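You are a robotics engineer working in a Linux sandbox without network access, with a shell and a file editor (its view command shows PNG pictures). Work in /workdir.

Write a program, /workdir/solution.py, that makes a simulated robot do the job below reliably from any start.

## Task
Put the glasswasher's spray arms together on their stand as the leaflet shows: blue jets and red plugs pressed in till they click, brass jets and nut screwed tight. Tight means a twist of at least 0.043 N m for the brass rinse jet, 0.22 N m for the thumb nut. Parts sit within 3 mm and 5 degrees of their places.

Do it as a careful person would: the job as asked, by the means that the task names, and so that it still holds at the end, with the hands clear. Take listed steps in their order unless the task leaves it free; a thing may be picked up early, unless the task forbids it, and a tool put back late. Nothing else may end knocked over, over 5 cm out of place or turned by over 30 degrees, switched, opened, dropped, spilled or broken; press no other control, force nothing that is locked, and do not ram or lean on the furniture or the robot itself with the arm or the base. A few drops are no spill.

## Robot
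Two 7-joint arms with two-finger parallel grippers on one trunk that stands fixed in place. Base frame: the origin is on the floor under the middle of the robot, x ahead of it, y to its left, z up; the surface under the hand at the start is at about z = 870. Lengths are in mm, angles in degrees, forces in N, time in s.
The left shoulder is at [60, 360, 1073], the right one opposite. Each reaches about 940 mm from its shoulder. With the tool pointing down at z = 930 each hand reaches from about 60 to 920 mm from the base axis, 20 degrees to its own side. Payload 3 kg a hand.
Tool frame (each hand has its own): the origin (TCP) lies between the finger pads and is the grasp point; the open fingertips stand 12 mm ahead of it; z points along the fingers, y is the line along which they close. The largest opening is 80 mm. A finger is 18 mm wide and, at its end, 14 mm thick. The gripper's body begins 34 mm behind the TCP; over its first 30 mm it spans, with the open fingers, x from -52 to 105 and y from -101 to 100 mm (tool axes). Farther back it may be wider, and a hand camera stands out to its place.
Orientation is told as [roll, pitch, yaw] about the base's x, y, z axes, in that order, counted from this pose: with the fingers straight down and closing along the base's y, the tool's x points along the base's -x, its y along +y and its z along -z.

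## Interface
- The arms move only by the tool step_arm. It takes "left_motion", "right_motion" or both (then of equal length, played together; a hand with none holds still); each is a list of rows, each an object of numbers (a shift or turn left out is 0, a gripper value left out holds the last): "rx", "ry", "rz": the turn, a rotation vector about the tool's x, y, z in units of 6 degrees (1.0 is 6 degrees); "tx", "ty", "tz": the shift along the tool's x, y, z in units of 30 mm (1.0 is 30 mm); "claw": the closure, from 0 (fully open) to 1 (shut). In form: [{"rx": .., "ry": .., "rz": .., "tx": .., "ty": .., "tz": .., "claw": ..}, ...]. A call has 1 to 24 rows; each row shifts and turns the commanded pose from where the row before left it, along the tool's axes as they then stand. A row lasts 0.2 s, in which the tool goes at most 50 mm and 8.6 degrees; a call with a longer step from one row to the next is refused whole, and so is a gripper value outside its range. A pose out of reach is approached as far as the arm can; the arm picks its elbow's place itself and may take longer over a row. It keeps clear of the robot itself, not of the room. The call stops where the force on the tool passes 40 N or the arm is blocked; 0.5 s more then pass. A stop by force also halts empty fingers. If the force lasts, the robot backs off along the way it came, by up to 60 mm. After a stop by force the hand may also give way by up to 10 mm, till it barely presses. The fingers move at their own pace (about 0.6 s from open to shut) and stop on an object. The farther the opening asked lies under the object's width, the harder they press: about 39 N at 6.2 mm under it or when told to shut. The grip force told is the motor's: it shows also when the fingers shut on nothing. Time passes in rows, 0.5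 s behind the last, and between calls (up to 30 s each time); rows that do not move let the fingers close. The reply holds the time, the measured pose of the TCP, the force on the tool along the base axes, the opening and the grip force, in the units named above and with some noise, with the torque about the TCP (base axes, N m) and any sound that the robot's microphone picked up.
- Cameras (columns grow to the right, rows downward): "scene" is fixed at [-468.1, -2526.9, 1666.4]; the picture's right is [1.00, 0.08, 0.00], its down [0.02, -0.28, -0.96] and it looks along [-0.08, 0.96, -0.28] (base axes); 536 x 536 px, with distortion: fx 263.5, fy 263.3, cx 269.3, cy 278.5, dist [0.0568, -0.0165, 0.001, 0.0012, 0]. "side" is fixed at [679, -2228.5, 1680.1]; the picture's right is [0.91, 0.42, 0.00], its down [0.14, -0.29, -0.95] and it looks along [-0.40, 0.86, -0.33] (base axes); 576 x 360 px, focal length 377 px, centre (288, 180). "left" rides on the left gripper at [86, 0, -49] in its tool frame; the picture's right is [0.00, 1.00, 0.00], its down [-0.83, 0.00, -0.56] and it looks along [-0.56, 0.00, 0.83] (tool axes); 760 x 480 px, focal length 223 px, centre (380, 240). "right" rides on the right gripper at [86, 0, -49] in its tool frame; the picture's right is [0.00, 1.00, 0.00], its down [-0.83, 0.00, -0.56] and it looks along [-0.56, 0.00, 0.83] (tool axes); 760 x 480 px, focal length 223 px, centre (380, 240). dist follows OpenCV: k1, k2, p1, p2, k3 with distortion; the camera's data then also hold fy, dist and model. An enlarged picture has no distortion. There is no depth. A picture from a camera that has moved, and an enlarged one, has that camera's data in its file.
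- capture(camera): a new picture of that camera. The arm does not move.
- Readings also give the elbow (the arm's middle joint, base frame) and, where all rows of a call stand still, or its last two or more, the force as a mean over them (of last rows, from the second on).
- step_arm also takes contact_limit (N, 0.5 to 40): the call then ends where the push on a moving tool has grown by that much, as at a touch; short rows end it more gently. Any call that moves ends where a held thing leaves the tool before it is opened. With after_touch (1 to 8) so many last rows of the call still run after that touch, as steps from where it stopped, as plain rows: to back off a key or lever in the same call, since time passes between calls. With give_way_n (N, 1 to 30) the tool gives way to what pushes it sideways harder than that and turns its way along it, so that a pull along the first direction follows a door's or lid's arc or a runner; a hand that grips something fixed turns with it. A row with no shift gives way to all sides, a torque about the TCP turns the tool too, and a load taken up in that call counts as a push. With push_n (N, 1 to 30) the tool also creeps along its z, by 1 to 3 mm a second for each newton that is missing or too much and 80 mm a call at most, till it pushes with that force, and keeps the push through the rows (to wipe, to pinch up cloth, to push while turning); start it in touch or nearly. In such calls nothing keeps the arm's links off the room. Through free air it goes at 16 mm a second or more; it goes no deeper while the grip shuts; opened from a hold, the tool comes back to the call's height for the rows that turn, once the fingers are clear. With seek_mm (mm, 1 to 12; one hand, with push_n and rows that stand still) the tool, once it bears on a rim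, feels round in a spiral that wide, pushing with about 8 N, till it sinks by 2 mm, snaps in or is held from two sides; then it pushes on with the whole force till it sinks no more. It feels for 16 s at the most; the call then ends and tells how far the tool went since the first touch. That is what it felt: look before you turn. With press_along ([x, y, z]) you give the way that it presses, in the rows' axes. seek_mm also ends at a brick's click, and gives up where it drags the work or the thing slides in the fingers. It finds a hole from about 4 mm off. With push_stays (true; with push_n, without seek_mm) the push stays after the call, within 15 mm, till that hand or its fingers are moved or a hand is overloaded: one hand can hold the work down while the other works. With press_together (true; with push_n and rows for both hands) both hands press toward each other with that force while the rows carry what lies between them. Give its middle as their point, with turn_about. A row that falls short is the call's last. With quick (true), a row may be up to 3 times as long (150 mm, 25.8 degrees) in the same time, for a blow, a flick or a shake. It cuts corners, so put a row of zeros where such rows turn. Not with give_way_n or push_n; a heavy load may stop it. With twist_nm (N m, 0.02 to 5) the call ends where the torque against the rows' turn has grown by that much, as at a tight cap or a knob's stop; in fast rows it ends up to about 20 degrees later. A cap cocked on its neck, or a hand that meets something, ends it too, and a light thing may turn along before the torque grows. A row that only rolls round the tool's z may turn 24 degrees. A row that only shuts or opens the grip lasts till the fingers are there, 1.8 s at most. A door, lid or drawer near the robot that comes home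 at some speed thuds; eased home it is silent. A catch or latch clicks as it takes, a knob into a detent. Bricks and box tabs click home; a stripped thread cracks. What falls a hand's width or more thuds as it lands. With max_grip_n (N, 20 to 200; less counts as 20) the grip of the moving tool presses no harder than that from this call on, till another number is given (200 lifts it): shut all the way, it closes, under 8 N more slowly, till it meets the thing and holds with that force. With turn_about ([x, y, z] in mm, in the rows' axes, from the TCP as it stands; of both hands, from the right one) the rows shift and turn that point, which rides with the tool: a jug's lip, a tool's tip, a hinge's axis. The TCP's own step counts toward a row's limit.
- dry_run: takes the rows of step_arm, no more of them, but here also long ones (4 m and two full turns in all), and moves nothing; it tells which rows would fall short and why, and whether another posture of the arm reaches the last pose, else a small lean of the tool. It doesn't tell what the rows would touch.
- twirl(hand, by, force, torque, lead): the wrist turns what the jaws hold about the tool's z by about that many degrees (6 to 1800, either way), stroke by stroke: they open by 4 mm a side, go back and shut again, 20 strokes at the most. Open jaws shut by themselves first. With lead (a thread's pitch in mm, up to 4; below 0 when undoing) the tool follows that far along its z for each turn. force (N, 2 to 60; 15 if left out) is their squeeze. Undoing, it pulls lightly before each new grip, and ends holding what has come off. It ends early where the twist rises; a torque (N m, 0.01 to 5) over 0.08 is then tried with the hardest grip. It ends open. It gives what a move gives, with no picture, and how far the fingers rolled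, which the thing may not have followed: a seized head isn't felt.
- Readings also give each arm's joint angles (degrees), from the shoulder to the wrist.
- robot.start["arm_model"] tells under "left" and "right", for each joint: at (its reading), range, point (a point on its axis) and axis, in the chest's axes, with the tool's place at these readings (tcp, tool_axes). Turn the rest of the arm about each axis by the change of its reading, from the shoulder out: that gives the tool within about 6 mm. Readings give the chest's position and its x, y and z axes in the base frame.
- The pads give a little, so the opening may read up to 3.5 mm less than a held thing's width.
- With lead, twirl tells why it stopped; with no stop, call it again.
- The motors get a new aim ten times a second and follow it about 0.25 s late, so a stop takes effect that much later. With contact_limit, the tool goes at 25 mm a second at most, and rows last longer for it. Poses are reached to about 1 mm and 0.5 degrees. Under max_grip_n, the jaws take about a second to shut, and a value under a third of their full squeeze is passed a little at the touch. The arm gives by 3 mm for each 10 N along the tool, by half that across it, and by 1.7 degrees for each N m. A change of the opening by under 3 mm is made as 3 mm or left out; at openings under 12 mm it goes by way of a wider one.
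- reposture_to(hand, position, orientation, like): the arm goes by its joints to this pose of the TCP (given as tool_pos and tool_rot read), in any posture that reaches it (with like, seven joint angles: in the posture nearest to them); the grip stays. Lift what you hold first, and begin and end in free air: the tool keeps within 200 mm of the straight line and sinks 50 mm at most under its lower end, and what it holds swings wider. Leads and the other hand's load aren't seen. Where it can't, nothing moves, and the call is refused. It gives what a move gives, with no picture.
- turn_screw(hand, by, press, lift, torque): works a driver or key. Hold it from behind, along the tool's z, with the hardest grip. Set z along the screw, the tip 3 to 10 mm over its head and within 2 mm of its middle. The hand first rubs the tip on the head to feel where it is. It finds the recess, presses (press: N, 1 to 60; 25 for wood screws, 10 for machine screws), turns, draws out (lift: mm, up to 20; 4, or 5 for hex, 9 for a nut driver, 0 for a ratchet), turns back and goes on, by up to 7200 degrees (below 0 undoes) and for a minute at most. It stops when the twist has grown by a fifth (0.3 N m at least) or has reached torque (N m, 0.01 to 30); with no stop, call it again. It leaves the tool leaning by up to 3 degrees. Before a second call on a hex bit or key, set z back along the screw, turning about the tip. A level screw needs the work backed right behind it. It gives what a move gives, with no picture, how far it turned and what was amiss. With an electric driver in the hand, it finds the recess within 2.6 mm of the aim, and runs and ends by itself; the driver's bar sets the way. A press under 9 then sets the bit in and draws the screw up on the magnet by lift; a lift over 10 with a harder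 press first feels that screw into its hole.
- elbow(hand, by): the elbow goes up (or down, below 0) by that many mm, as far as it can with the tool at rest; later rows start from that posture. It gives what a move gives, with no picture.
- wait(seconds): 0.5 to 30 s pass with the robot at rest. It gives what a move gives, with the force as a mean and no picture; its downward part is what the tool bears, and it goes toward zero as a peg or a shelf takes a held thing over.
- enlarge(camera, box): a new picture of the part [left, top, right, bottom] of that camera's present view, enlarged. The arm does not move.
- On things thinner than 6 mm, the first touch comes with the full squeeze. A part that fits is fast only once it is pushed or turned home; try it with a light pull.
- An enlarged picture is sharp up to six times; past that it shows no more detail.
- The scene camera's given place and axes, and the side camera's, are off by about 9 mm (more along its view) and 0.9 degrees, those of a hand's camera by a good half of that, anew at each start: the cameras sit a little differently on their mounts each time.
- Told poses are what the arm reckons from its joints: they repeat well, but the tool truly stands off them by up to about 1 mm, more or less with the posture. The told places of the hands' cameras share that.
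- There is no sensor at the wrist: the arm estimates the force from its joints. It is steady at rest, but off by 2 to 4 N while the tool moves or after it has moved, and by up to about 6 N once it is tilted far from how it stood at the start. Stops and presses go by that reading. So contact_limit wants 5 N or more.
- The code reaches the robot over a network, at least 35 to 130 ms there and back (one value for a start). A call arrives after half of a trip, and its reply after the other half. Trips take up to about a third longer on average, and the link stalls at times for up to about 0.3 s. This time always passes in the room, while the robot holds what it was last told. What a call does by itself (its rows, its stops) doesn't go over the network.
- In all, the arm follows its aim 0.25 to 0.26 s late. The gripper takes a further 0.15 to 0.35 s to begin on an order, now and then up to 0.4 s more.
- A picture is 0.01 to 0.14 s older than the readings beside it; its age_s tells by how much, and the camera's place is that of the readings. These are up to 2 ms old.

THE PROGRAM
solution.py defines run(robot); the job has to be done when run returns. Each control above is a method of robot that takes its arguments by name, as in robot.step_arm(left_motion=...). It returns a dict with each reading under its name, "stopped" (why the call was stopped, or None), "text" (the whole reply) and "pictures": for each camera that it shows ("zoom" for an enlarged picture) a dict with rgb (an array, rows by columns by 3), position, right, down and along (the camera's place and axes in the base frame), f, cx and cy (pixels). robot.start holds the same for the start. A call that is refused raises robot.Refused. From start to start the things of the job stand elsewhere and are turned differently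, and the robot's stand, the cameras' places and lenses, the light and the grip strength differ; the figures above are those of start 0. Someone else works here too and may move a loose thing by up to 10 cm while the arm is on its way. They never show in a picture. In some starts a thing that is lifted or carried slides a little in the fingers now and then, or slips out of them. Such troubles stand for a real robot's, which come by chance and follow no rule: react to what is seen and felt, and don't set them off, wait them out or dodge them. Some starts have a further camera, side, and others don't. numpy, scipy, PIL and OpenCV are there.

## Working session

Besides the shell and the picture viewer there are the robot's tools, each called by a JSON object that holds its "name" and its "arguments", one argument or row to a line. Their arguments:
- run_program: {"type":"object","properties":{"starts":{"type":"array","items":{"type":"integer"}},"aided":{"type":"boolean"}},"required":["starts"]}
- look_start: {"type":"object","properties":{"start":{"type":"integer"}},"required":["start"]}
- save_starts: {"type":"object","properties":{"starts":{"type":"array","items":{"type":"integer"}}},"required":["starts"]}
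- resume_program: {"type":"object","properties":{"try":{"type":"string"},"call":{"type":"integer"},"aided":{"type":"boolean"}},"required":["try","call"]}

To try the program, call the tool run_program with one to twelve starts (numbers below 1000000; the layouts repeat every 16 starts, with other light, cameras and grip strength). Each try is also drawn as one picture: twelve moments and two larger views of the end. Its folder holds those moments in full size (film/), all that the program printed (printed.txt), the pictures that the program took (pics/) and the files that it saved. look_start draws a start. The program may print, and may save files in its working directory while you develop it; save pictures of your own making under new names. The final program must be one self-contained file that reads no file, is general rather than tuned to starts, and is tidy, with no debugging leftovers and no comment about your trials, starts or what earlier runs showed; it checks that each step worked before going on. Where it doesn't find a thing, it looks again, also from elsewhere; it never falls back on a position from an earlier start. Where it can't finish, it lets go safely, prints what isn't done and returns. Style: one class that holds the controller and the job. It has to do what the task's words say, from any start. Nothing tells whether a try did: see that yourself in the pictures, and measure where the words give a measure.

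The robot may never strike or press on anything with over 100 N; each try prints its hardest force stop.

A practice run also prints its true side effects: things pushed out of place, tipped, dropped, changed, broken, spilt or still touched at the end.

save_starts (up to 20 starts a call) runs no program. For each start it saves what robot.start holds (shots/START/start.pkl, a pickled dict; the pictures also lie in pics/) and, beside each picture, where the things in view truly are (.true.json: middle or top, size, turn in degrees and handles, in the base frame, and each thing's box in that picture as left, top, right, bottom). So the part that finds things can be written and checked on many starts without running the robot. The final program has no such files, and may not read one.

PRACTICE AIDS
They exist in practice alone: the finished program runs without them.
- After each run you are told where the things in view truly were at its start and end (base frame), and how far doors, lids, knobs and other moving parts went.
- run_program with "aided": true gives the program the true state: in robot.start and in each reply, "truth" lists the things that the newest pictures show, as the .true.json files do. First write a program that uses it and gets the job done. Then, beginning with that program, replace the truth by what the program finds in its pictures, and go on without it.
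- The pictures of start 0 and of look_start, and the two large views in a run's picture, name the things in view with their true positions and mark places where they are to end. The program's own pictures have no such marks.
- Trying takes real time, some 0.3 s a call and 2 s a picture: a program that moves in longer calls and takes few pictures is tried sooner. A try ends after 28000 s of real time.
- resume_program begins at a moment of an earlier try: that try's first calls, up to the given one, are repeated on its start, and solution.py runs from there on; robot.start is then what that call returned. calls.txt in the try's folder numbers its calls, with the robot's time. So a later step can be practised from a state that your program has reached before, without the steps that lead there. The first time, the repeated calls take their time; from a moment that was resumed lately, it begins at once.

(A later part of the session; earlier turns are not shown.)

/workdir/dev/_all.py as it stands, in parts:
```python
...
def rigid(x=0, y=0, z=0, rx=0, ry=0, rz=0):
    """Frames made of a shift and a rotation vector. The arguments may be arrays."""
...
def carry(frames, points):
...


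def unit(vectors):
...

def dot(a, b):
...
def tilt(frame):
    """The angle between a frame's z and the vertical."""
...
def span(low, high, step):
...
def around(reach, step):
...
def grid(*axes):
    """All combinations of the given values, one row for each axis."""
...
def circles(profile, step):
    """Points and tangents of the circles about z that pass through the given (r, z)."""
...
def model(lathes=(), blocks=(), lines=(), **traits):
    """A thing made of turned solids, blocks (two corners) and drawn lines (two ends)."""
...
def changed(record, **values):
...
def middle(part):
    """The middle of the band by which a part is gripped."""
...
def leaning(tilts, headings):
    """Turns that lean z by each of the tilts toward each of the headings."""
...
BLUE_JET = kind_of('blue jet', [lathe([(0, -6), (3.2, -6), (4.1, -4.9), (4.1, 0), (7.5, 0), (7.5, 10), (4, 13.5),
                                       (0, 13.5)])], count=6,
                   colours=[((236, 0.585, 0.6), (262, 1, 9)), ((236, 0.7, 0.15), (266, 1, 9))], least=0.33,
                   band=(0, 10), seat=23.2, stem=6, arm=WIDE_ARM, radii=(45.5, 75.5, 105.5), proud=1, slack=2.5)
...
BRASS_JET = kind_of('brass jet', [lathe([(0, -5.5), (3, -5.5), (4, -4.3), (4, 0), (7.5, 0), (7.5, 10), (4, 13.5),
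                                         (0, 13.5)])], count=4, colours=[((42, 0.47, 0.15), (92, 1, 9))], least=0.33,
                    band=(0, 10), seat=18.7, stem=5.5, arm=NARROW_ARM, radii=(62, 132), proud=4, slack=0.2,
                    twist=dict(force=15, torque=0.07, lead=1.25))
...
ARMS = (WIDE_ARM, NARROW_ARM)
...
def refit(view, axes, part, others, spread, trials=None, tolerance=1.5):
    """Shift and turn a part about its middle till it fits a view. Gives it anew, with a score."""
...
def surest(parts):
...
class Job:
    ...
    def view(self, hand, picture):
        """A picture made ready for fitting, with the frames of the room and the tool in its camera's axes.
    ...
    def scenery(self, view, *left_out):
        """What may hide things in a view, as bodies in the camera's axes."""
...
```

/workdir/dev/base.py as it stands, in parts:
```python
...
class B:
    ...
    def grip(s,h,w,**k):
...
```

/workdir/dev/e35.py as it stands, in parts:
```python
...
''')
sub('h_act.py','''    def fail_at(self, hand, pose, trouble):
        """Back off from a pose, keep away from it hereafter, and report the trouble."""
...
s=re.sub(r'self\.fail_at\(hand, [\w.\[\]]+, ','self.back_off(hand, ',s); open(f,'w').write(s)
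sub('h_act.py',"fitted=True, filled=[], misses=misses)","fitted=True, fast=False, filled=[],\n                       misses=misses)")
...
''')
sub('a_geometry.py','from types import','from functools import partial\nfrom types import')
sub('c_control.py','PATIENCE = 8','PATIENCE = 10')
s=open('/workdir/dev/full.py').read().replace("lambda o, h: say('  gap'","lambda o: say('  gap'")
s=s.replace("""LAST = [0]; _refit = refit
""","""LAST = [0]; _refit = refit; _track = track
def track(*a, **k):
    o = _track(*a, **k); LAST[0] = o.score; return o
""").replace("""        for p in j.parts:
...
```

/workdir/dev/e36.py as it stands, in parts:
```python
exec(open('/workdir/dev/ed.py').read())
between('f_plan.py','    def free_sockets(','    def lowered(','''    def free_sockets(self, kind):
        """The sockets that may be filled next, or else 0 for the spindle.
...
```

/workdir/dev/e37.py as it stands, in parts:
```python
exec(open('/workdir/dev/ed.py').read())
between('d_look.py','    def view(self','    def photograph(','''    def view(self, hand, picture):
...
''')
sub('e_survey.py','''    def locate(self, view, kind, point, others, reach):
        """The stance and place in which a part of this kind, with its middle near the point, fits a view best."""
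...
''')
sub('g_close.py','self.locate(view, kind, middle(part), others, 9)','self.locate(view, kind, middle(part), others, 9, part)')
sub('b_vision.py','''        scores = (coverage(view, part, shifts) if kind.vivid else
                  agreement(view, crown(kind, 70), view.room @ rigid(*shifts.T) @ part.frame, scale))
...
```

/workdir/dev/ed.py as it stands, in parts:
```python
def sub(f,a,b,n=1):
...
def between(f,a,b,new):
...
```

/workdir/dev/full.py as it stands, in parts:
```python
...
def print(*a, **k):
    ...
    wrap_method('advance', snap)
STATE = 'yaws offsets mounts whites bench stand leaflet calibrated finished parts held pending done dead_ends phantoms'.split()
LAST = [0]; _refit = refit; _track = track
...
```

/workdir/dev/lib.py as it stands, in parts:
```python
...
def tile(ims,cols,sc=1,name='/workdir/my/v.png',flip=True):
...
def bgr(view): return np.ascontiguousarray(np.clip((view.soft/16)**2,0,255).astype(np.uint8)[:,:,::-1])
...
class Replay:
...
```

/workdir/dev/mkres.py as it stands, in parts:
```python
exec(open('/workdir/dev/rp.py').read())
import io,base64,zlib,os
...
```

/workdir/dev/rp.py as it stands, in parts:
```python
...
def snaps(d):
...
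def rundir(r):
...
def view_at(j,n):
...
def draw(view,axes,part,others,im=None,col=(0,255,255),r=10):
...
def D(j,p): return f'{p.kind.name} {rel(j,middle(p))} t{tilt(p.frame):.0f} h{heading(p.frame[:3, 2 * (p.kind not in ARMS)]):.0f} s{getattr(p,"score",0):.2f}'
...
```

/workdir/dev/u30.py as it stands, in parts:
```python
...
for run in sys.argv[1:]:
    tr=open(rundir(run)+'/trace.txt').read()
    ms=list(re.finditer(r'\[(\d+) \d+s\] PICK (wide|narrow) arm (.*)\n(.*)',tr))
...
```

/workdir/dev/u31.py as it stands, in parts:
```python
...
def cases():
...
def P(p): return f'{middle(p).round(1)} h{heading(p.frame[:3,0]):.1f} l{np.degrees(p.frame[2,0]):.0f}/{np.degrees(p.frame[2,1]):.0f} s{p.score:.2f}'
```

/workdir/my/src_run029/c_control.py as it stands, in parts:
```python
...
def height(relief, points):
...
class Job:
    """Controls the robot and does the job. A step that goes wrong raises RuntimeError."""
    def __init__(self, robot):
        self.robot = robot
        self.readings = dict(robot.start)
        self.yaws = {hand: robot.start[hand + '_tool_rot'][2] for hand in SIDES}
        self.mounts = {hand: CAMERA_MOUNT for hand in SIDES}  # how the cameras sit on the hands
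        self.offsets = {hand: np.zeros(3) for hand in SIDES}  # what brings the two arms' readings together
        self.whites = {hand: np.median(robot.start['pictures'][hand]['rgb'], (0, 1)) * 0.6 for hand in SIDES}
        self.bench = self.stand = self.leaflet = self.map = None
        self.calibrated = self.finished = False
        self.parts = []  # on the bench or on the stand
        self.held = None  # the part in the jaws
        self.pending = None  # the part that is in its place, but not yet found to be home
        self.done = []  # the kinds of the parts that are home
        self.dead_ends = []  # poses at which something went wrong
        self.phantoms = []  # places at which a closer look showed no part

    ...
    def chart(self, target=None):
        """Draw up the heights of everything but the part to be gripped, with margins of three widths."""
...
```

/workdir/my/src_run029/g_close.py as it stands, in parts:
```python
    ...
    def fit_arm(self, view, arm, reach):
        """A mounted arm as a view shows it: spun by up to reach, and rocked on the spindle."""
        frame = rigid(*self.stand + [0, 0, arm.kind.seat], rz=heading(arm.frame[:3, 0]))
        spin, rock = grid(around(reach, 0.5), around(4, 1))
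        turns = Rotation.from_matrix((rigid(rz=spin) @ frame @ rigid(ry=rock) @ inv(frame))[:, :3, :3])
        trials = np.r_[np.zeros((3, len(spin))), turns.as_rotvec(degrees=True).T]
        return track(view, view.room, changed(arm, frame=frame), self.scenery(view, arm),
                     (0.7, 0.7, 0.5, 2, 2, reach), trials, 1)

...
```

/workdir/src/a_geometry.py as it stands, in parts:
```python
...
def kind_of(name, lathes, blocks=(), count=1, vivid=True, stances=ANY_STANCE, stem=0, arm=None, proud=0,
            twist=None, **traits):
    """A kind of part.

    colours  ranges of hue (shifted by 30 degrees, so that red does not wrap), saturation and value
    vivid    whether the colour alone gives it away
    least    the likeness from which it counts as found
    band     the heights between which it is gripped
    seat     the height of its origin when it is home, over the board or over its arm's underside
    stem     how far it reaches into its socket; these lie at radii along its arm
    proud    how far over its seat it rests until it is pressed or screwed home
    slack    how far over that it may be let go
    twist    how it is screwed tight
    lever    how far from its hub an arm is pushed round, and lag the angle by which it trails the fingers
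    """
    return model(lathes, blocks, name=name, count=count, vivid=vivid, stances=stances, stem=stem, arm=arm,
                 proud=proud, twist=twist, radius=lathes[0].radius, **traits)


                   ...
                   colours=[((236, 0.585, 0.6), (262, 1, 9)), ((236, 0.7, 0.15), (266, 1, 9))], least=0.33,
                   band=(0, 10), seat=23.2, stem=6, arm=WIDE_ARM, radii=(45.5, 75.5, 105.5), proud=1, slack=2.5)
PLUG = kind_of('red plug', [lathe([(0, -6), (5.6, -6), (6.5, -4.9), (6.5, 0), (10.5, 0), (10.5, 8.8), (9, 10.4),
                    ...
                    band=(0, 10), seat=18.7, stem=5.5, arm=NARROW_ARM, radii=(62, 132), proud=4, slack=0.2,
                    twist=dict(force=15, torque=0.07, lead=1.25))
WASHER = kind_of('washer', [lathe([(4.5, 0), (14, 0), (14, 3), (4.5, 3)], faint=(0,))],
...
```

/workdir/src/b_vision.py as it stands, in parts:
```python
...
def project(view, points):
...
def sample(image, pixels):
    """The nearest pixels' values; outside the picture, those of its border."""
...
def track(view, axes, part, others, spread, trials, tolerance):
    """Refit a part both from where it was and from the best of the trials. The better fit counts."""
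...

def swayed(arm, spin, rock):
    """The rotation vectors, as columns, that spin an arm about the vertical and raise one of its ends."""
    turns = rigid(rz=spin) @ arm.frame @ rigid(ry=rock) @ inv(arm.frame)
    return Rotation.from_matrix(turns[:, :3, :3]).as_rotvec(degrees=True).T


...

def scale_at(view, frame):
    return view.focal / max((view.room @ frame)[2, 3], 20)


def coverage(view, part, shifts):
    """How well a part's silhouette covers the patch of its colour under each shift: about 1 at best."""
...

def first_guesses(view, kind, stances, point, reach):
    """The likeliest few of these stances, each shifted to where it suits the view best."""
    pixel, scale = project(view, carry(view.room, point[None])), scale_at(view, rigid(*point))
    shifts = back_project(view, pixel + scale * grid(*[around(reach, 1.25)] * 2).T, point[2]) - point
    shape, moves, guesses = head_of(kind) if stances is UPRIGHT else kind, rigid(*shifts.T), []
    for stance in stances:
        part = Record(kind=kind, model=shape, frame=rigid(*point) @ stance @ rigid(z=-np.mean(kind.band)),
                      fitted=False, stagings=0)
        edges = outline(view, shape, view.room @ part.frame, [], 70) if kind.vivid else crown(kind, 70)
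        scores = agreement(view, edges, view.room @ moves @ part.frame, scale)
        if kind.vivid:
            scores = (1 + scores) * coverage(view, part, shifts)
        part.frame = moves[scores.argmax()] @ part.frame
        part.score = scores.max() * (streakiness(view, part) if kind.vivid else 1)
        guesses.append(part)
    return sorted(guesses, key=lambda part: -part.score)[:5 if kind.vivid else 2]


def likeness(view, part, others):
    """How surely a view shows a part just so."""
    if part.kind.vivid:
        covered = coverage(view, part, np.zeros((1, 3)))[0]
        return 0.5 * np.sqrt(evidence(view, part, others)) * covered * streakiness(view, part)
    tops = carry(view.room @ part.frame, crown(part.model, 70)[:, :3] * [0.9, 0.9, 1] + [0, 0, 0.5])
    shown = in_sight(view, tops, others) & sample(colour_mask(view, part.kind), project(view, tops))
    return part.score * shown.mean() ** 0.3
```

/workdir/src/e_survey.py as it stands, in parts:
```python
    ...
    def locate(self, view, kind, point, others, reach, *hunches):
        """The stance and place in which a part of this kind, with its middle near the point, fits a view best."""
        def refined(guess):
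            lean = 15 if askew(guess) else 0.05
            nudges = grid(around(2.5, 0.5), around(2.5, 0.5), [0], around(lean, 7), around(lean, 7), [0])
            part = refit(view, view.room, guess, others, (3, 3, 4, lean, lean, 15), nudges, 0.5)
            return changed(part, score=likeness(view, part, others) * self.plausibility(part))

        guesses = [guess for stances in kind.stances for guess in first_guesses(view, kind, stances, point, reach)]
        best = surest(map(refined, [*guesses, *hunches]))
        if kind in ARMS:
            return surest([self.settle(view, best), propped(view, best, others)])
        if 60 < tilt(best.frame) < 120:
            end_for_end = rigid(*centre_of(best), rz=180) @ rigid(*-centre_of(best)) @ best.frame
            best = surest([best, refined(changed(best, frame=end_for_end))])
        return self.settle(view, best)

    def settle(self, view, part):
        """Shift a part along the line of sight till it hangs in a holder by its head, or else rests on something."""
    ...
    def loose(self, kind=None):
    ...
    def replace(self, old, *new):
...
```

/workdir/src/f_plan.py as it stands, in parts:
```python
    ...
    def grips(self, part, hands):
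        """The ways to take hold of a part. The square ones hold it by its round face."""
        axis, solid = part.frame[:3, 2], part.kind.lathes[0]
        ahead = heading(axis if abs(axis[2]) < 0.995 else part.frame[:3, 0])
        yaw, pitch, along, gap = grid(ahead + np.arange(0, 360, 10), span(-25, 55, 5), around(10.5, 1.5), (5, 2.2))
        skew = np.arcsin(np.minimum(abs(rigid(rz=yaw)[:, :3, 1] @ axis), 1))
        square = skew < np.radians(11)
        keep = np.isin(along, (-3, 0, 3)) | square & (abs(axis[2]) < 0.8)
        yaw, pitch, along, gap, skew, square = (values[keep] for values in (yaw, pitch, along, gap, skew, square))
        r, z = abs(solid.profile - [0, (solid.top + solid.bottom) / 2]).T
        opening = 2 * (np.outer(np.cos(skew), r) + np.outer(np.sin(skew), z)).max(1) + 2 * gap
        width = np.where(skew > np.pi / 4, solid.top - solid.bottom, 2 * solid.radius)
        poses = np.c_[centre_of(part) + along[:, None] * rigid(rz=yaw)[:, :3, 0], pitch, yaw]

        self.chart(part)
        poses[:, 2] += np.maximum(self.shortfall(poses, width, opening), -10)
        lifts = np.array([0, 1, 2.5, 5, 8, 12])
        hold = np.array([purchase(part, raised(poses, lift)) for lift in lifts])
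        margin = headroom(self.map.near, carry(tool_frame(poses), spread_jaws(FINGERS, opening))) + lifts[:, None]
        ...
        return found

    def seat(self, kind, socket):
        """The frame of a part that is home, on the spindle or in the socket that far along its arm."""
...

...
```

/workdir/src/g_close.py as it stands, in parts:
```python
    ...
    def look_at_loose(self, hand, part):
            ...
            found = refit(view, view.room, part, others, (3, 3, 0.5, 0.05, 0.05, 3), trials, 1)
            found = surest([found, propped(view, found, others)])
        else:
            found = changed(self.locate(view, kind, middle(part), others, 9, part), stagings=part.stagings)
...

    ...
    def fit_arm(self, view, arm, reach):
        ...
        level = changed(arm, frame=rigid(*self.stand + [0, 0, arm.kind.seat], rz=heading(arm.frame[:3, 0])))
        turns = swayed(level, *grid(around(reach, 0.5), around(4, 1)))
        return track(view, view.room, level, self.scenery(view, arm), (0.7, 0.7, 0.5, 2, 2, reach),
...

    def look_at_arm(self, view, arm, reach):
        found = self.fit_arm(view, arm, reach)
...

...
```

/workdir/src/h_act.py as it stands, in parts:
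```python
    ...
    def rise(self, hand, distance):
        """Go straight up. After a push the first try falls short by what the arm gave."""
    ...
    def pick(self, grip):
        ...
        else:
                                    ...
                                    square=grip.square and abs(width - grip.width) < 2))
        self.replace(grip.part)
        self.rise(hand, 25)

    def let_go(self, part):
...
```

View /workdir/my/v.png

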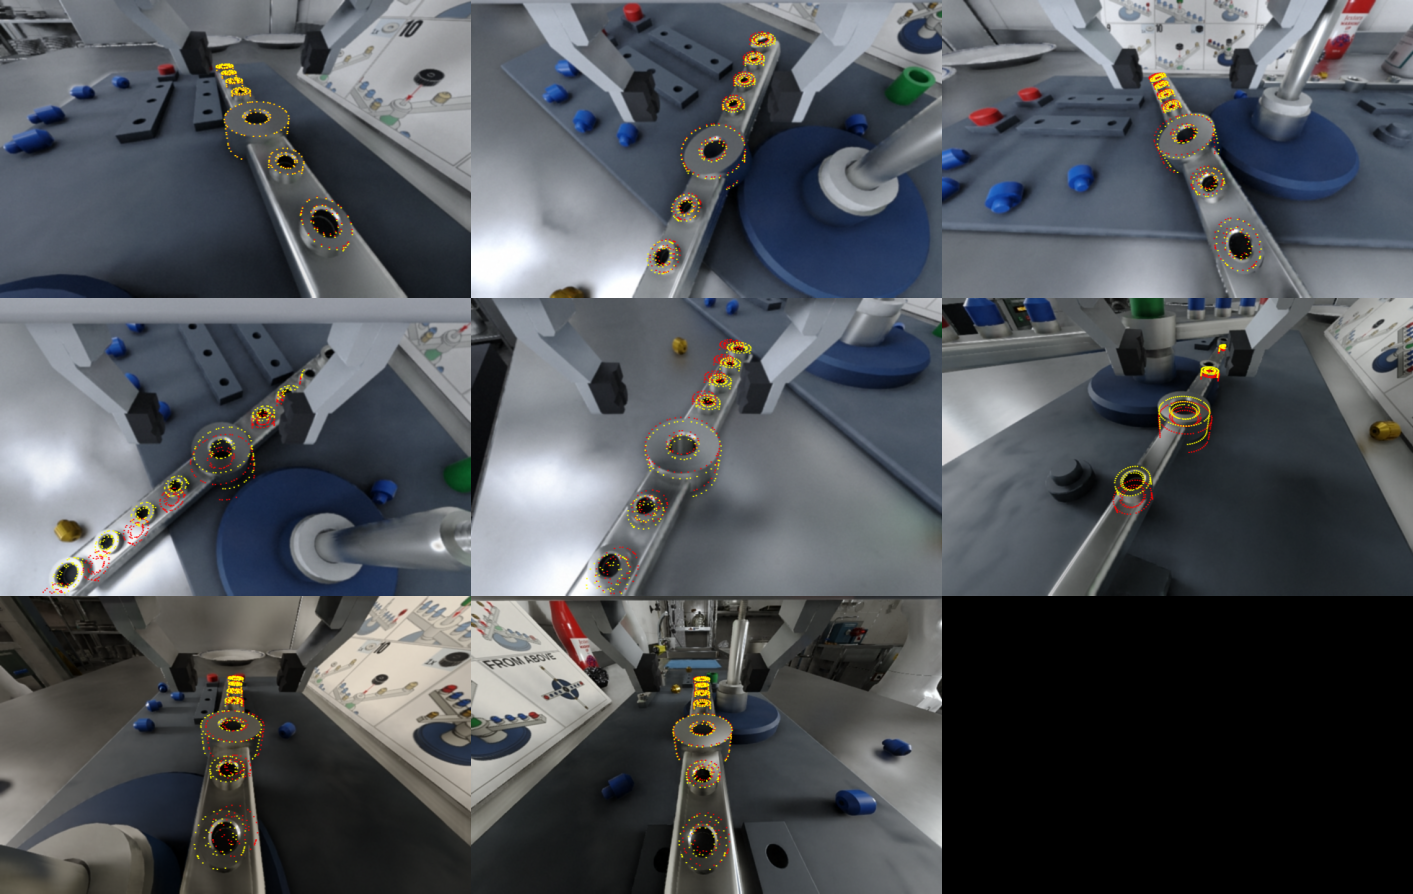

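```bash
cd /workdir && export OMP_NUM_THREADS=1 && cat > /tmp/t.py <<'EOF'
exec(open('/workdir/dev/u31.py').read())
def trials_for(part, frames):
    pivot = rigid(*middle(part))
    moves = inv(pivot) @ frames @ inv(part.frame) @ pivot
    return np.c_[moves[:, :3, 3], Rotation.from_matrix(moves[:, :3, :3]).as_rotvec(degrees=True)].T
def prop2(view, arm, others, reaches=(2,1,1,0.5,0.5,0.25), N=4000, sp=(3,3,4,12,2,2)):
    rng=np.random.default_rng(0); top=rigid(z=arm.kind.band[1])
    arm=refit(view, view.room, arm, others, (4,4,8,8,8,8))
    for reach in reaches:
        d=rng.normal(size=(6,N))*np.array(sp)[:,None]*reach
        frames=arm.frame@top@rigid(*d)@inv(top)
        arm=surest([arm,refit(view, view.room, arm, others, (4,4,8,8,8,8), trials_for(arm,frames), max(1.2*reach,0.6))])
    return arm
def prop3(view, arm, others):
    top=rigid(z=arm.kind.band[1]); arm=refit(view, view.room, arm, others, (4,4,8,8,8,8))
    for reach in (1,0.5,0.25):
        sight = middle(arm) - inv(view.room)[:3, 3]
        lift, spin, rock = grid(reach * span(-10, 34, 2), reach * around(12, 1.5), reach * around(14, 1.5))
        A=rigid(*np.outer(sight / sight[2], lift))@arm.frame@top@rigid(rz=spin)@rigid(ry=rock)@inv(top)
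        arm=surest([arm,refit(view, view.room, arm, others, (4,4,8,8,8,8), trials_for(arm,A), max(2*reach,0.6))])
        x,y,z,roll=grid(reach*around(6,2),reach*around(6,2),reach*around(6,2),reach*around(36,6))
        arm=surest([arm,refit(view, view.room, arm, others, (4,4,8,8,8,8), trials_for(arm,arm.frame@top@rigid(x,y,z,roll)@inv(top)), max(1.5*reach,0.6))])
    return arm
T=[0,0]
for run,k,txt,v,part,others in cases():
    trials = grid(around(8, 1), around(8, 1), [0], [0], [0], around(3, 1))
    f = refit(v, v.room, part, others, (3, 3, 0.5, 0.05, 0.05, 3), trials, 1)
    if f.score>0.6: continue
    t=time.time(); g=prop2(v,f,others); T[0]+=time.time()-t; t=time.time(); h=prop3(v,f,others); T[1]+=time.time()-t
    print(run[4:],k,part.kind.name[0],f'{f.score:.2f}','|',P(g),'|',P(h))
print(T)
EOF
python /tmp/t.py
```

```text
start8 217 w 0.47 | [805.4  -0.3 889.7] h93.7 l0/0 s0.48 | [805.4  -0.3 889.7] h93.7 l0/0 s0.49
start8 295 w 0.32 | [676.5 -46.  897.3] h20.3 l-1/-22 s0.69 | [676.3 -46.1 897.6] h20.3 l-1/-22 s0.70
start8 381 w 0.35 | [676.1 -45.9 897.4] h20.3 l-1/-22 s0.63 | [676.1 -45.9 897.4] h20.3 l-1/-22 s0.63
start8 395 w 0.24 | [687.8 -50.9 881.6] h16.3 l4/-54 s0.60 | [680.3 -30.1 889.8] h18.4 l0/-0 s0.68
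start8 413 w 0.29 | [ 483.  -200.6  888.5] h47.3 l-4/-51 s0.66 | [ 485.2 -194.9  881.3] h45.2 l0/-0 s0.53
start8 498 w 0.56 | [ 485.  -194.9  881.3] h45.1 l0/0 s0.59 | [ 485.1 -194.9  881.3] h45.1 l0/0 s0.58
start9 146 w 0.56 | [691.4  65.9 901. ] h95.7 l2/-24 s0.78 | [691.4  65.9 901. ] h95.7 l2/-24 s0.78
start9 224 w 0.56 | [381.4  40.9 881.9] h92.0 l0/0 s0.55 | [381.4  40.9 881.9] h92.0 l0/0 s0.55
start9 892 n 0.26 | [659.  -91.6 901.2] h88.8 l3/4 s0.74 | [659.  -91.3 898.1] h87.6 l1/7 s0.33
start10 130 w 0.58 | [778.   82.9 900.5] h74.5 l-3/9 s0.61 | [778.   82.9 900.5] h74.5 l-3/9 s0.61
start10 162 w 0.30 | [746.3  18.1 905.7] h87.9 l-4/-55 s0.63 | [747.6  14.2 904.4] h87.2 l-2/2 s0.48
start10 193 w 0.48 | [748.7  15.4 904.3] h87.1 l-2/1 s0.50 | [748.7  15.4 904.3] h87.1 l-2/1 s0.50
start10 999 n 0.56 | [ 840.1 -255.3  886.3] h89.7 l-0/0 s0.57 | [ 840.2 -255.   886.2] h90.1 l0/-0 s0.59
start32 87 w 0.60 | [846.  256.3 888.8] h98.5 l-0/-0 s0.61 | [846.  256.3 888.7] h98.5 l-0/-0 s0.59
start32 451 n 0.54 | [ 840.1 -154.9  886.1] h90.1 l-0/-0 s0.54 | [ 840.1 -154.9  886.1] h90.1 l-0/-0 s0.54
start34 101 w 0.35 | [758.3  75.8 894.1] h93.7 l1/11 s0.70 | [758.3  75.8 894.1] h93.7 l1/11 s0.70
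start35 472 n 0.51 | [ 839.9 -255.3  885.8] h90.1 l-0/-0 s0.50 | [ 839.9 -255.3  885.8] h90.1 l-0/-0 s0.50
start37 457 n 0.51 | [ 845.7 -179.5  885.9] h87.5 l0/-2 s0.55 | [ 845.8 -179.8  886.2] h86.6 l0/-0 s0.53
[12.336730718612671, 14.729058265686035]
```

```bash
cd /workdir && export OMP_NUM_THREADS=1 && cat > /tmp/t2.py <<'EOF'
exec(open('/tmp/t.py').read().split('T=[0,0]')[0])
def prop4(view, arm, others, reaches=(2,2,1,1,0.5,0.25), N=4000, sp=(3,3,4,12,2,2), tol=1.2):
    rng=np.random.default_rng(0); top=rigid(z=arm.kind.band[1])
    arm=changed(arm,score=0)
    for reach in reaches:
        d=rng.normal(size=(6,N))*np.array(sp)[:,None]*reach
        frames=arm.frame@top@rigid(*d)@inv(top)
        frames=frames[frames[:,2,2]>0.87]
        f=refit(view, view.room, arm, others, (4,4,8,8,8,8), trials_for(arm,frames), max(tol*reach,0.6))
        if tilt(f.frame)<32: arm=surest([arm,f])
    return arm
V={'p3':prop3,'p4':prop4,'p4b':partial(prop4,reaches=(1,2,1,0.5,1,0.5,0.25,0.25),N=3000),'p4c':partial(prop4,reaches=(1,2,1,0.5,1,0.5,0.25,0.25),N=3000,tol=2)}
R={k:[] for k in V}; rng=np.random.default_rng(1)
for run,k,txt,v,part,others in cases():
    trials = grid(around(8, 1), around(8, 1), [0], [0], [0], around(3, 1))
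    f = refit(v, v.room, part, others, (3, 3, 0.5, 0.05, 0.05, 3), trials, 1)
    if f.score>0.57: continue
    sols={n:F(v,f,others) for n,F in V.items()}; best=surest([s for s in sols.values() if tilt(s.frame)<32])
    row=[]
    starts=[f]+[changed(best,frame=best.frame@rigid(*rng.normal(size=6)*[3,3,4,10,2,2])) for _ in range(3)]
    for n,F in V.items():
        ok=[(lambda s: norm(middle(s)-middle(best))<2.5 and abs(tilt(s.frame)-tilt(best.frame))<5)(sols[n] if i==0 else F(v,s,others)) for i,s in enumerate(starts)]
        R[n]+=ok; row.append(n+':'+''.join('.X'[not o] for o in ok))
    print(run[4:],k,P(best),*row,flush=True)
print({n:np.mean(r).round(2) for n,r in R.items()})
EOF
time python /tmp/t2.py
```

```text
start8 217 [805.4  -0.3 889.7] h93.7 l0/0 s0.50 p3:.X.. p4:.... p4b:.... p4c:....
start8 295 [676.3 -46.1 897.6] h20.3 l-1/-22 s0.70 p3:..XX p4:.... p4b:.... p4c:....
start8 381 [676.1 -45.9 897.4] h20.3 l-1/-22 s0.63 p3:.... p4:.... p4b:.... p4c:....
start8 395 [680.3 -30.1 889.8] h18.4 l0/-0 s0.68 p3:.... p4:.... p4b:.... p4c:....
start8 413 [ 485.2 -194.9  881.3] h45.2 l0/-0 s0.53 p3:.... p4:.... p4b:.... p4c:....
start8 498 [ 485.1 -194.9  881.3] h45.1 l0/0 s0.59 p3:.... p4:.... p4b:.... p4c:....
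start9 146 [691.4  65.9 901. ] h95.7 l2/-24 s0.78 p3:.XXX p4:.... p4b:.... p4c:....
start9 224 [381.4  40.9 881.9] h92.0 l0/0 s0.55 p3:..XX p4:.... p4b:.... p4c:....
start9 892 [659.  -91.7 901.2] h88.8 l3/4 s0.74 p3:X..X p4:.... p4b:.... p4c:....
start10 162 [747.6  14.2 904.4] h87.2 l-2/2 s0.48 p3:.X.X p4:.XXX p4b:.... p4c:...X
start10 193 [748.7  15.4 904.3] h87.1 l-2/1 s0.50 p3:.X.. p4:XX.X p4b:.X.. p4c:.X..
start10 999 [ 840.2 -255.   886.2] h90.1 l0/-0 s0.59 p3:.XX. p4:XXX. p4b:.X.. p4c:.X..
start32 451 [ 840.1 -154.8  886.1] h90.1 l-0/-0 s0.54 p3:...X p4:X..X p4b:.... p4c:...X
start34 101 [758.3  75.8 894.1] h93.7 l1/11 s0.70 p3:.... p4:.... p4b:.... p4c:....
start35 472 [ 858.8 -258.7  905.9] h90.0 l-2/28 s0.52 p3:XXXX p4:.XXX p4b:XXXX p4c:XXXXTraceback (most recent call last):
  File "/tmp/t2.py", line 22, in <module>
    ok=[(lambda s: norm(middle(s)-middle(best))<2.5 and abs(tilt(s.frame)-tilt(best.frame))<5)(sols[n] if i==0 else F(v,s,others)) for i,s in enumerate(starts)]
                                                                                                                    ~^^^^^^^^^^^^
  File "/tmp/t2.py", line 9, in prop4
    f=refit(view, view.room, arm, others, (4,4,8,8,8,8), trials_for(arm,frames), max(tol*reach,0.6))
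  File "/workdir/dev/_all.py", line 512, in refit
    values = np.zeros(6) if trials is None else best_of(seen, np.zeros(6), trials, tolerance)
                                                ~~~~~~~^^^^^^^^^^^^^^^^^^^^^^^^^^^^^^^^^^^^^^
  File "/workdir/dev/_all.py", line 468, in best_of
    return trials[:, agreement(seen.view, edges, seen.place(trials), blur).argmax()]
                     ~~~~~~~~~~~~~~~~~~~~~~~~~~~~~~~~~~~~~~~~~~~~~~~~~~~~~~~~~~~~^^
ValueError: attempt to get argmax of an empty sequence

real	2m50.580s
user	2m45.758s
sys	0m2.703s
```

```bash
cd /workdir && export OMP_NUM_THREADS=1 && cat > /tmp/e.py <<'EOF'
exec(open('/workdir/dev/ed.py').read())
between('b_vision.py', 'def swayed(', 'def scale_at(', '''def trials_for(part, frames):
    """The shifts and turns about a part's middle, as columns, that bring it to these frames."""
    pivot = rigid(*middle(part))
    moves = inv(pivot) @ frames @ inv(part.frame) @ pivot
    return np.c_[moves[:, :3, 3], Rotation.from_matrix(moves[:, :3, :3]).as_rotvec(degrees=True)].T


def propped(view, arm, others):
    """Refit an arm that may have fallen onto something, by scattered trials. Its score is marked down for that."""
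    best, top, scatter = changed(arm, score=0), rigid(z=arm.kind.band[1]), np.random.default_rng(0)
    for reach in (2, 2, 1, 2, 1, 0.5, 1, 0.5, 0.25, 0.25):
        depth, *moves = reach * scatter.normal(0, (5, 2.5, 2.5, 2.5, 12, 2, 2), (3000, 7)).T
        sight = unit(middle(best) - inv(view.room)[:3, 3])
        frames = rigid(*np.outer(sight, depth)) @ best.frame @ top @ rigid(*moves) @ inv(top)
        frames = frames[frames[:, 2, 2] > min(0.87, best.frame[2, 2])]
        found = refit(view, view.room, best, others, (4, 4, 8, 8, 8, 8), trials_for(best, frames), max(reach, 0.6))
        if found.score > best.score and tilt(found.frame) < 32:
            best = found
    return changed(best, score=0.85 * best.score)


''')
between('g_close.py', "        turns = swayed(level", "    def look_at_arm(", '''        spin, rock = grid(around(reach, 0.5), around(4, 1))
        trials = trials_for(level, level.frame @ rigid(rz=spin) @ rigid(ry=rock))
        return track(view, view.room, level, self.scenery(view, arm), (0.7, 0.7, 0.5, 2, 2, reach), trials, 1)

''')
sub('g_close.py', '''            found = surest([found, propped(view, found, others)])
''', '''            if kind in self.lifted:
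                found = surest([found, propped(view, found, others)])
''')
sub('e_survey.py', '''        if kind in ARMS:
            return surest(''', '''        if kind in ARMS and kind in self.lifted:
            return surest(''')
sub('c_control.py', '''        self.done = []  # the kinds of the parts that are home
''', '''        self.lifted = []  # the kinds of the parts that have been picked up, and so may have fallen
        self.done = []  # the kinds of the parts that are home
''')
sub('h_act.py', '''        self.replace(grip.part)
        self.rise(hand, 25)''', '''        self.replace(grip.part)
        self.lifted.append(grip.part.kind)
        self.rise(hand, 25)''')
sub('f_plan.py', '''        self.chart(part)
        poses[:, 2] +=''', '''        self.chart(part)
        if part.kind in ARMS and self.pinned(part):
            return []
        poses[:, 2] +=''')
sub('f_plan.py', '''    def seat(self, kind, socket):''', '''    def pinned(self, part):
        """Tell whether a loose arm reaches under the mounted one, which it would hook if it were lifted."""
        points = carry(part.frame, part.model.surface)
        return (height(self.map.tops, points) > np.maximum(points[:, 2] + 25, self.stand[2] + 50)).any()

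    def seat(self, kind, socket):''')
sub('/workdir/dev/full.py', "pending done dead_ends", "pending done lifted dead_ends")
sub('/workdir/dev/mkres.py', "pending done dead_ends", "pending done lifted dead_ends")
EOF
python /tmp/e.py; cat > dev/u32.py <<'EOF'
# darkness of the visible end of jets in close looks
exec(open('/workdir/dev/rp.py').read())
import re
rows=[]; ims=[]
for run in sys.argv[1:]:
    tr=open(rundir(run)+'/trace.txt').read(); rp=Replay(rundir(run)); S=snaps(rundir(run))
    for m in re.finditer(r'\[(\d+) \d+s\]   seen (blue|brass) jet \[(.*?)\] t(\d+) h(-?\d+) s(\S+)',tr):
        n=int(m[1]); j=Job(rp); vars(j).update([s for s in S if s[0]<n][-1][1]); kind=BLUE_JET if m[2]=='blue' else BRASS_JET
        v=view_at(j,n); mid=j.stand+np.array(eval(m[3])); fr=rigid(*mid)@leaning([int(m[4])],[int(m[5])])[0]@rigid(z=-5)
        F=v.room@fr; facing=-dot(unit(F[:3,3]),F[:3,2]); z=kind.lathes[0].top if facing>0 else kind.lathes[0].bottom
        if abs(facing)<0.2: continue
        val=lambda r: sample(v.soft.max(2),project(v,carry(F,circles([(r,z)],0.3)[:,:3])))
        ratio=(np.median(val(0.7))/np.median(val(2.6)))**2
        rows.append((m[2],facing,ratio,float(m[6]),run,n))
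        c=project(v,carry(F,np.array([[0,0,z]])))[0]; s=scale_at(v,fr)
        im=cv2.resize(cv2.getRectSubPix(bgr(v),(int(16*s),int(16*s)),tuple(map(float,c))),(96,96)); cv2.putText(im,f'{facing:.1f} {ratio:.2f}',(1,10),0,0.4,(255,255,255),1); ims.append((m[2],facing,im))
for k in ('blue','brass'):
    for lo,hi in ((-1,-.6),(-.6,-.35),(-.35,0),(0,.35),(.35,.6),(.6,1)):
        r=np.array([x[2] for x in rows if x[0]==k and lo<=x[1]<=hi])
        if len(r): print(k,lo,hi,len(r),np.percentile(r,[0,10,50,90,100]).round(2))
ims=[i for k,f,i in sorted(ims,key=lambda t:t[:2]) if abs(f)>0.35]
tile(ims[::max(1,len(ims)//120+1)],14,1,flip=False)
EOF
time python dev/u32.py 029_start32 029_start33 029_start34 029_start35 029_start36 029_start37 029_start38 029_start39 030_start8 030_start10 030_start11
```

```text
blue -1 -0.6 20 [0.25 0.99 1.   1.01 1.01]
blue -0.6 -0.35 8 [0.97 0.99 1.   1.01 1.01]
blue -0.35 0 1 [0.99 0.99 0.99 0.99 0.99]
blue 0 0.35 1 [0.48 0.48 0.48 0.48 0.48]
blue 0.35 0.6 3 [0.2  0.22 0.32 0.41 0.43]
blue 0.6 1 20 [0.16 0.18 0.25 1.01 1.01]
brass -1 -0.6 7 [1.   1.   1.   1.02 1.02]
brass -0.6 -0.35 3 [0.98 0.99 1.   1.   1.  ]
brass -0.35 0 2 [0.96 0.96 0.98 1.   1.  ]
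brass 0 0.35 2 [0.58 0.61 0.73 0.86 0.89]
brass 0.35 0.6 1 [0.47 0.47 0.47 0.47 0.47]
brass 0.6 1 9 [0.24 0.25 0.32 0.61 0.82]
real	0m14.169s
user	0m11.242s
sys	0m2.687s
```

View /workdir/my/v.png

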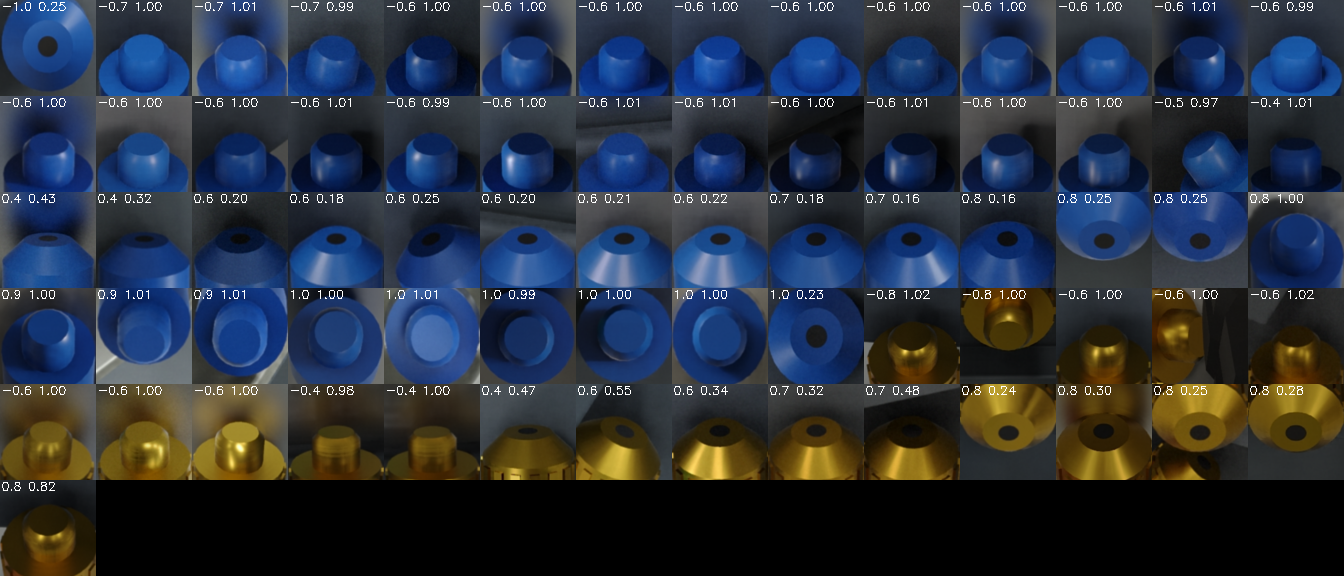

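```bash
cd /workdir && export OMP_NUM_THREADS=1 && cat > /tmp/e.py <<'EOF'
exec(open('/workdir/dev/ed.py').read())
sub('b_vision.py', '''def first_guesses(''', '''def wrong_way_round(view, part):
    """Tell whether the end that a jet turns to the camera belies its stance. Only the tip has a dark hole."""
    frame, solid = view.room @ part.frame, part.kind.lathes[0]
    facing = -dot(unit(frame[:3, 3]), frame[:3, 2])
    if not part.kind.nozzle or abs(facing) < 0.5:
        return False
    end = solid.top if facing > 0 else solid.bottom
    inner, outer = (sample(view.soft, project(view, carry(frame, circles([(r, end)], 0.3)[:, :3]))).max(1)
                    for r in (0.9, 2.6))
    return (np.percentile(inner, 20) < 0.87 * np.median(outer)) != (facing > 0)


def first_guesses(''')
sub('b_vision.py', '''        covered = coverage(view, part, np.zeros((1, 3)))[0]
''', '''        covered = coverage(view, part, np.zeros((1, 3)))[0] * (0.65 if wrong_way_round(view, part) else 1)
''')
sub('a_geometry.py', "            twist=None, **traits):", "            twist=None, nozzle=False, **traits):")
sub('a_geometry.py', "proud=proud, twist=twist, radius", "proud=proud, twist=twist, nozzle=nozzle, radius")
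sub('a_geometry.py', "radii=(45.5, 75.5, 105.5), proud=1, slack=2.5)", "radii=(45.5, 75.5, 105.5), proud=1, slack=2.5,\n                   nozzle=True)")
sub('a_geometry.py', "twist=dict(force=15, torque=0.07, lead=1.25))", "twist=dict(force=15, torque=0.07, lead=1.25), nozzle=True)")
sub('a_geometry.py', """    least    the likeness""", """    nozzle   whether its tip shows a dark hole
    least    the likeness""")
between('e_survey.py', "        if 60 < tilt(best.frame) < 120:", "        return self.settle(view, best)\n", '''        if kind.nozzle or 60 < tilt(best.frame) < 120:
            end_for_end = best.frame @ rigid(z=kind.lathes[0].top + kind.lathes[0].bottom, ry=180)
            best = surest([best, refined(changed(best, model=kind, frame=end_for_end))])
''')
EOF
python /tmp/e.py; cat dev/t19.py | head -60; cat > dev/u33.py <<'EOF'
# re-does the close looks at jets and compares with what the run saw
exec(open('/workdir/dev/rp.py').read())
import re
ims=[]; N=0
for run in sys.argv[1:]:
    tr=open(rundir(run)+'/trace.txt').read(); rp=Replay(rundir(run)); S=snaps(rundir(run))
    for m in re.finditer(r'PICK (blue|brass) jet \[(.*?)\] t(\d+) h(-?\d+).*\n\[(\d+) \d+s\]   seen \S+ jet \[(.*?)\] t(\d+) h(-?\d+) s(\S+)',tr):
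        n=int(m[5]); j=Job(rp); vars(j).update([s for s in S if s[0]<n][-1][1]); kind=BLUE_JET if m[1]=='blue' else BRASS_JET
        part=min(j.loose(kind),key=lambda p: norm(middle(p)-j.stand-np.array(eval(m[2])))); j.chart()
        v=view_at(j,n); f=j.locate(v,kind,middle(part),j.scenery(v,part),9,part); N+=1
        old=leaning([int(m[7])],[int(m[8])])[0][:3,2]
        if dot(old,f.frame[:3,2])<0.97 or f.score<0.9*float(m[9]):
            print(run,n,'prior',D(j,part),'| old t',m[7],'h',m[8],m[9],'| new',D(j,f),flush=True)
            c=project(v,carry(v.room,middle(f)[None]))[0]; s=scale_at(v,f.frame)
            ims.append(cv2.resize(cv2.getRectSubPix(draw(v,v.room,f,[],r=14),(int(34*s),int(34*s)),tuple(map(float,c))),(220,220)))
print(N)
if ims: tile(ims,6)
EOF
(python dev/u33.py 029_start32 029_start33 029_start34 029_start35 029_start36 029_start37 029_start38 029_start39 > /tmp/o1.txt; cp my/v.png my/v1.png) & sleep 1; sed 's#/workdir/my/v.png#/workdir/my/v2.png#' dev/lib.py > /dev/null; python - <<'EOF' > /tmp/o2.txt
import sys; sys.argv=['x','030_start8','030_start9','030_start10','030_start11']
exec(open('/workdir/dev/u33.py').read().replace('tile(ims,6)',"tile(ims,6,name='/workdir/my/v2.png')"))
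EOF
wait; cat /tmp/o1.txt /tmp/o2.txt
```

```text
from data import *
import sys,os
# survey offline with scan(), keep the parts for planner tests
for n in map(int,sys.argv[1:]):
    j,view,N=cached(n); j.chart(); t0=time.time(); allf=[]
    sp=j.spot_parts
    def spy(v):
        f=sp(v); allf.extend(f); return f
    j.spot_parts=spy
    for hand,ks in (('left',(16,17,18,19)),('right',(8,9,10,11))):
        it=iter(ks); view(ks[0]); j.photograph=lambda *a:view(next(it)); j.scan(hand)
    miss=[k.name for k in LEAFLET_ORDER if len(j.loose(k))<k.count]
    rest=sorted([p for p in allf if not any(norm(middle(p)-middle(q))<10 for q in j.parts)],key=lambda p:-p.score/p.kind.least)
    print(n,f'{time.time()-t0:.0f}s','missing',miss,'odd',[(p.kind.name,round(tilt(p.frame)),(middle(p)-j.stand).round().tolist()) for p in j.parts if askew(p) or tilt(p.frame)>170 or p.kind is NUT or p.kind is SLEEVE],'min',min((round(float(p.score/p.kind.least),2),p.kind.name) for p in j.parts),'rest',[(p.kind.name,float(round(p.score/p.kind.least,2))) for p in rest[:2]],flush=True)
    pickle.dump([(p.kind.name,p.frame,p.score) for p in j.parts],open(f'/workdir/my/parts{n}.pkl','wb'))
143
030_start10 462 prior blue jet [-136.1, 38.8, 1.0] t137 h85 s0.40 | old t 45 h -95 0.51 | new blue jet [-135.9, 38.8, 1.0] t135 h85 s0.48
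030_start10 550 prior blue jet [11.3, -47.2, 82.6] t0 h-4 s0.85 | old t 0 h -13 0.79 | new blue jet [12.2, -43.8, 82.1] t0 h-13 s0.52
030_start10 572 prior blue jet [-24.0, -163.2, 10.2] t44 h-114 s0.50 | old t 38 h -111 0.50 | new blue jet [-25.4, -164.6, 10.8] t38 h-111 s0.32
030_start11 924 prior blue jet [23.9, 91.8, 8.6] t180 h17 s0.40 | old t 180 h 77 0.37 | new blue jet [23.6, 90.5, 11.2] t0 h-29 s0.36
030_start11 1059 prior blue jet [-167.3, 216.4, 1.1] t135 h84 s0.40 | old t 45 h -95 0.53 | new blue jet [-167.3, 216.3, 1.1] t135 h84 s0.45
030_start11 1259 prior blue jet [17.8, 76.2, 83.5] t1 h38 s0.40 | old t 0 h -78 0.33 | new blue jet [19.4, 72.0, 80.9] t180 h89 s0.25
030_start11 1360 prior blue jet [21.2, 64.5, 83.2] t0 h-27 s0.38 | old t 0 h 56 0.83 | new blue jet [23.8, 69.7, 83.1] t0 h56 s0.54
77
```

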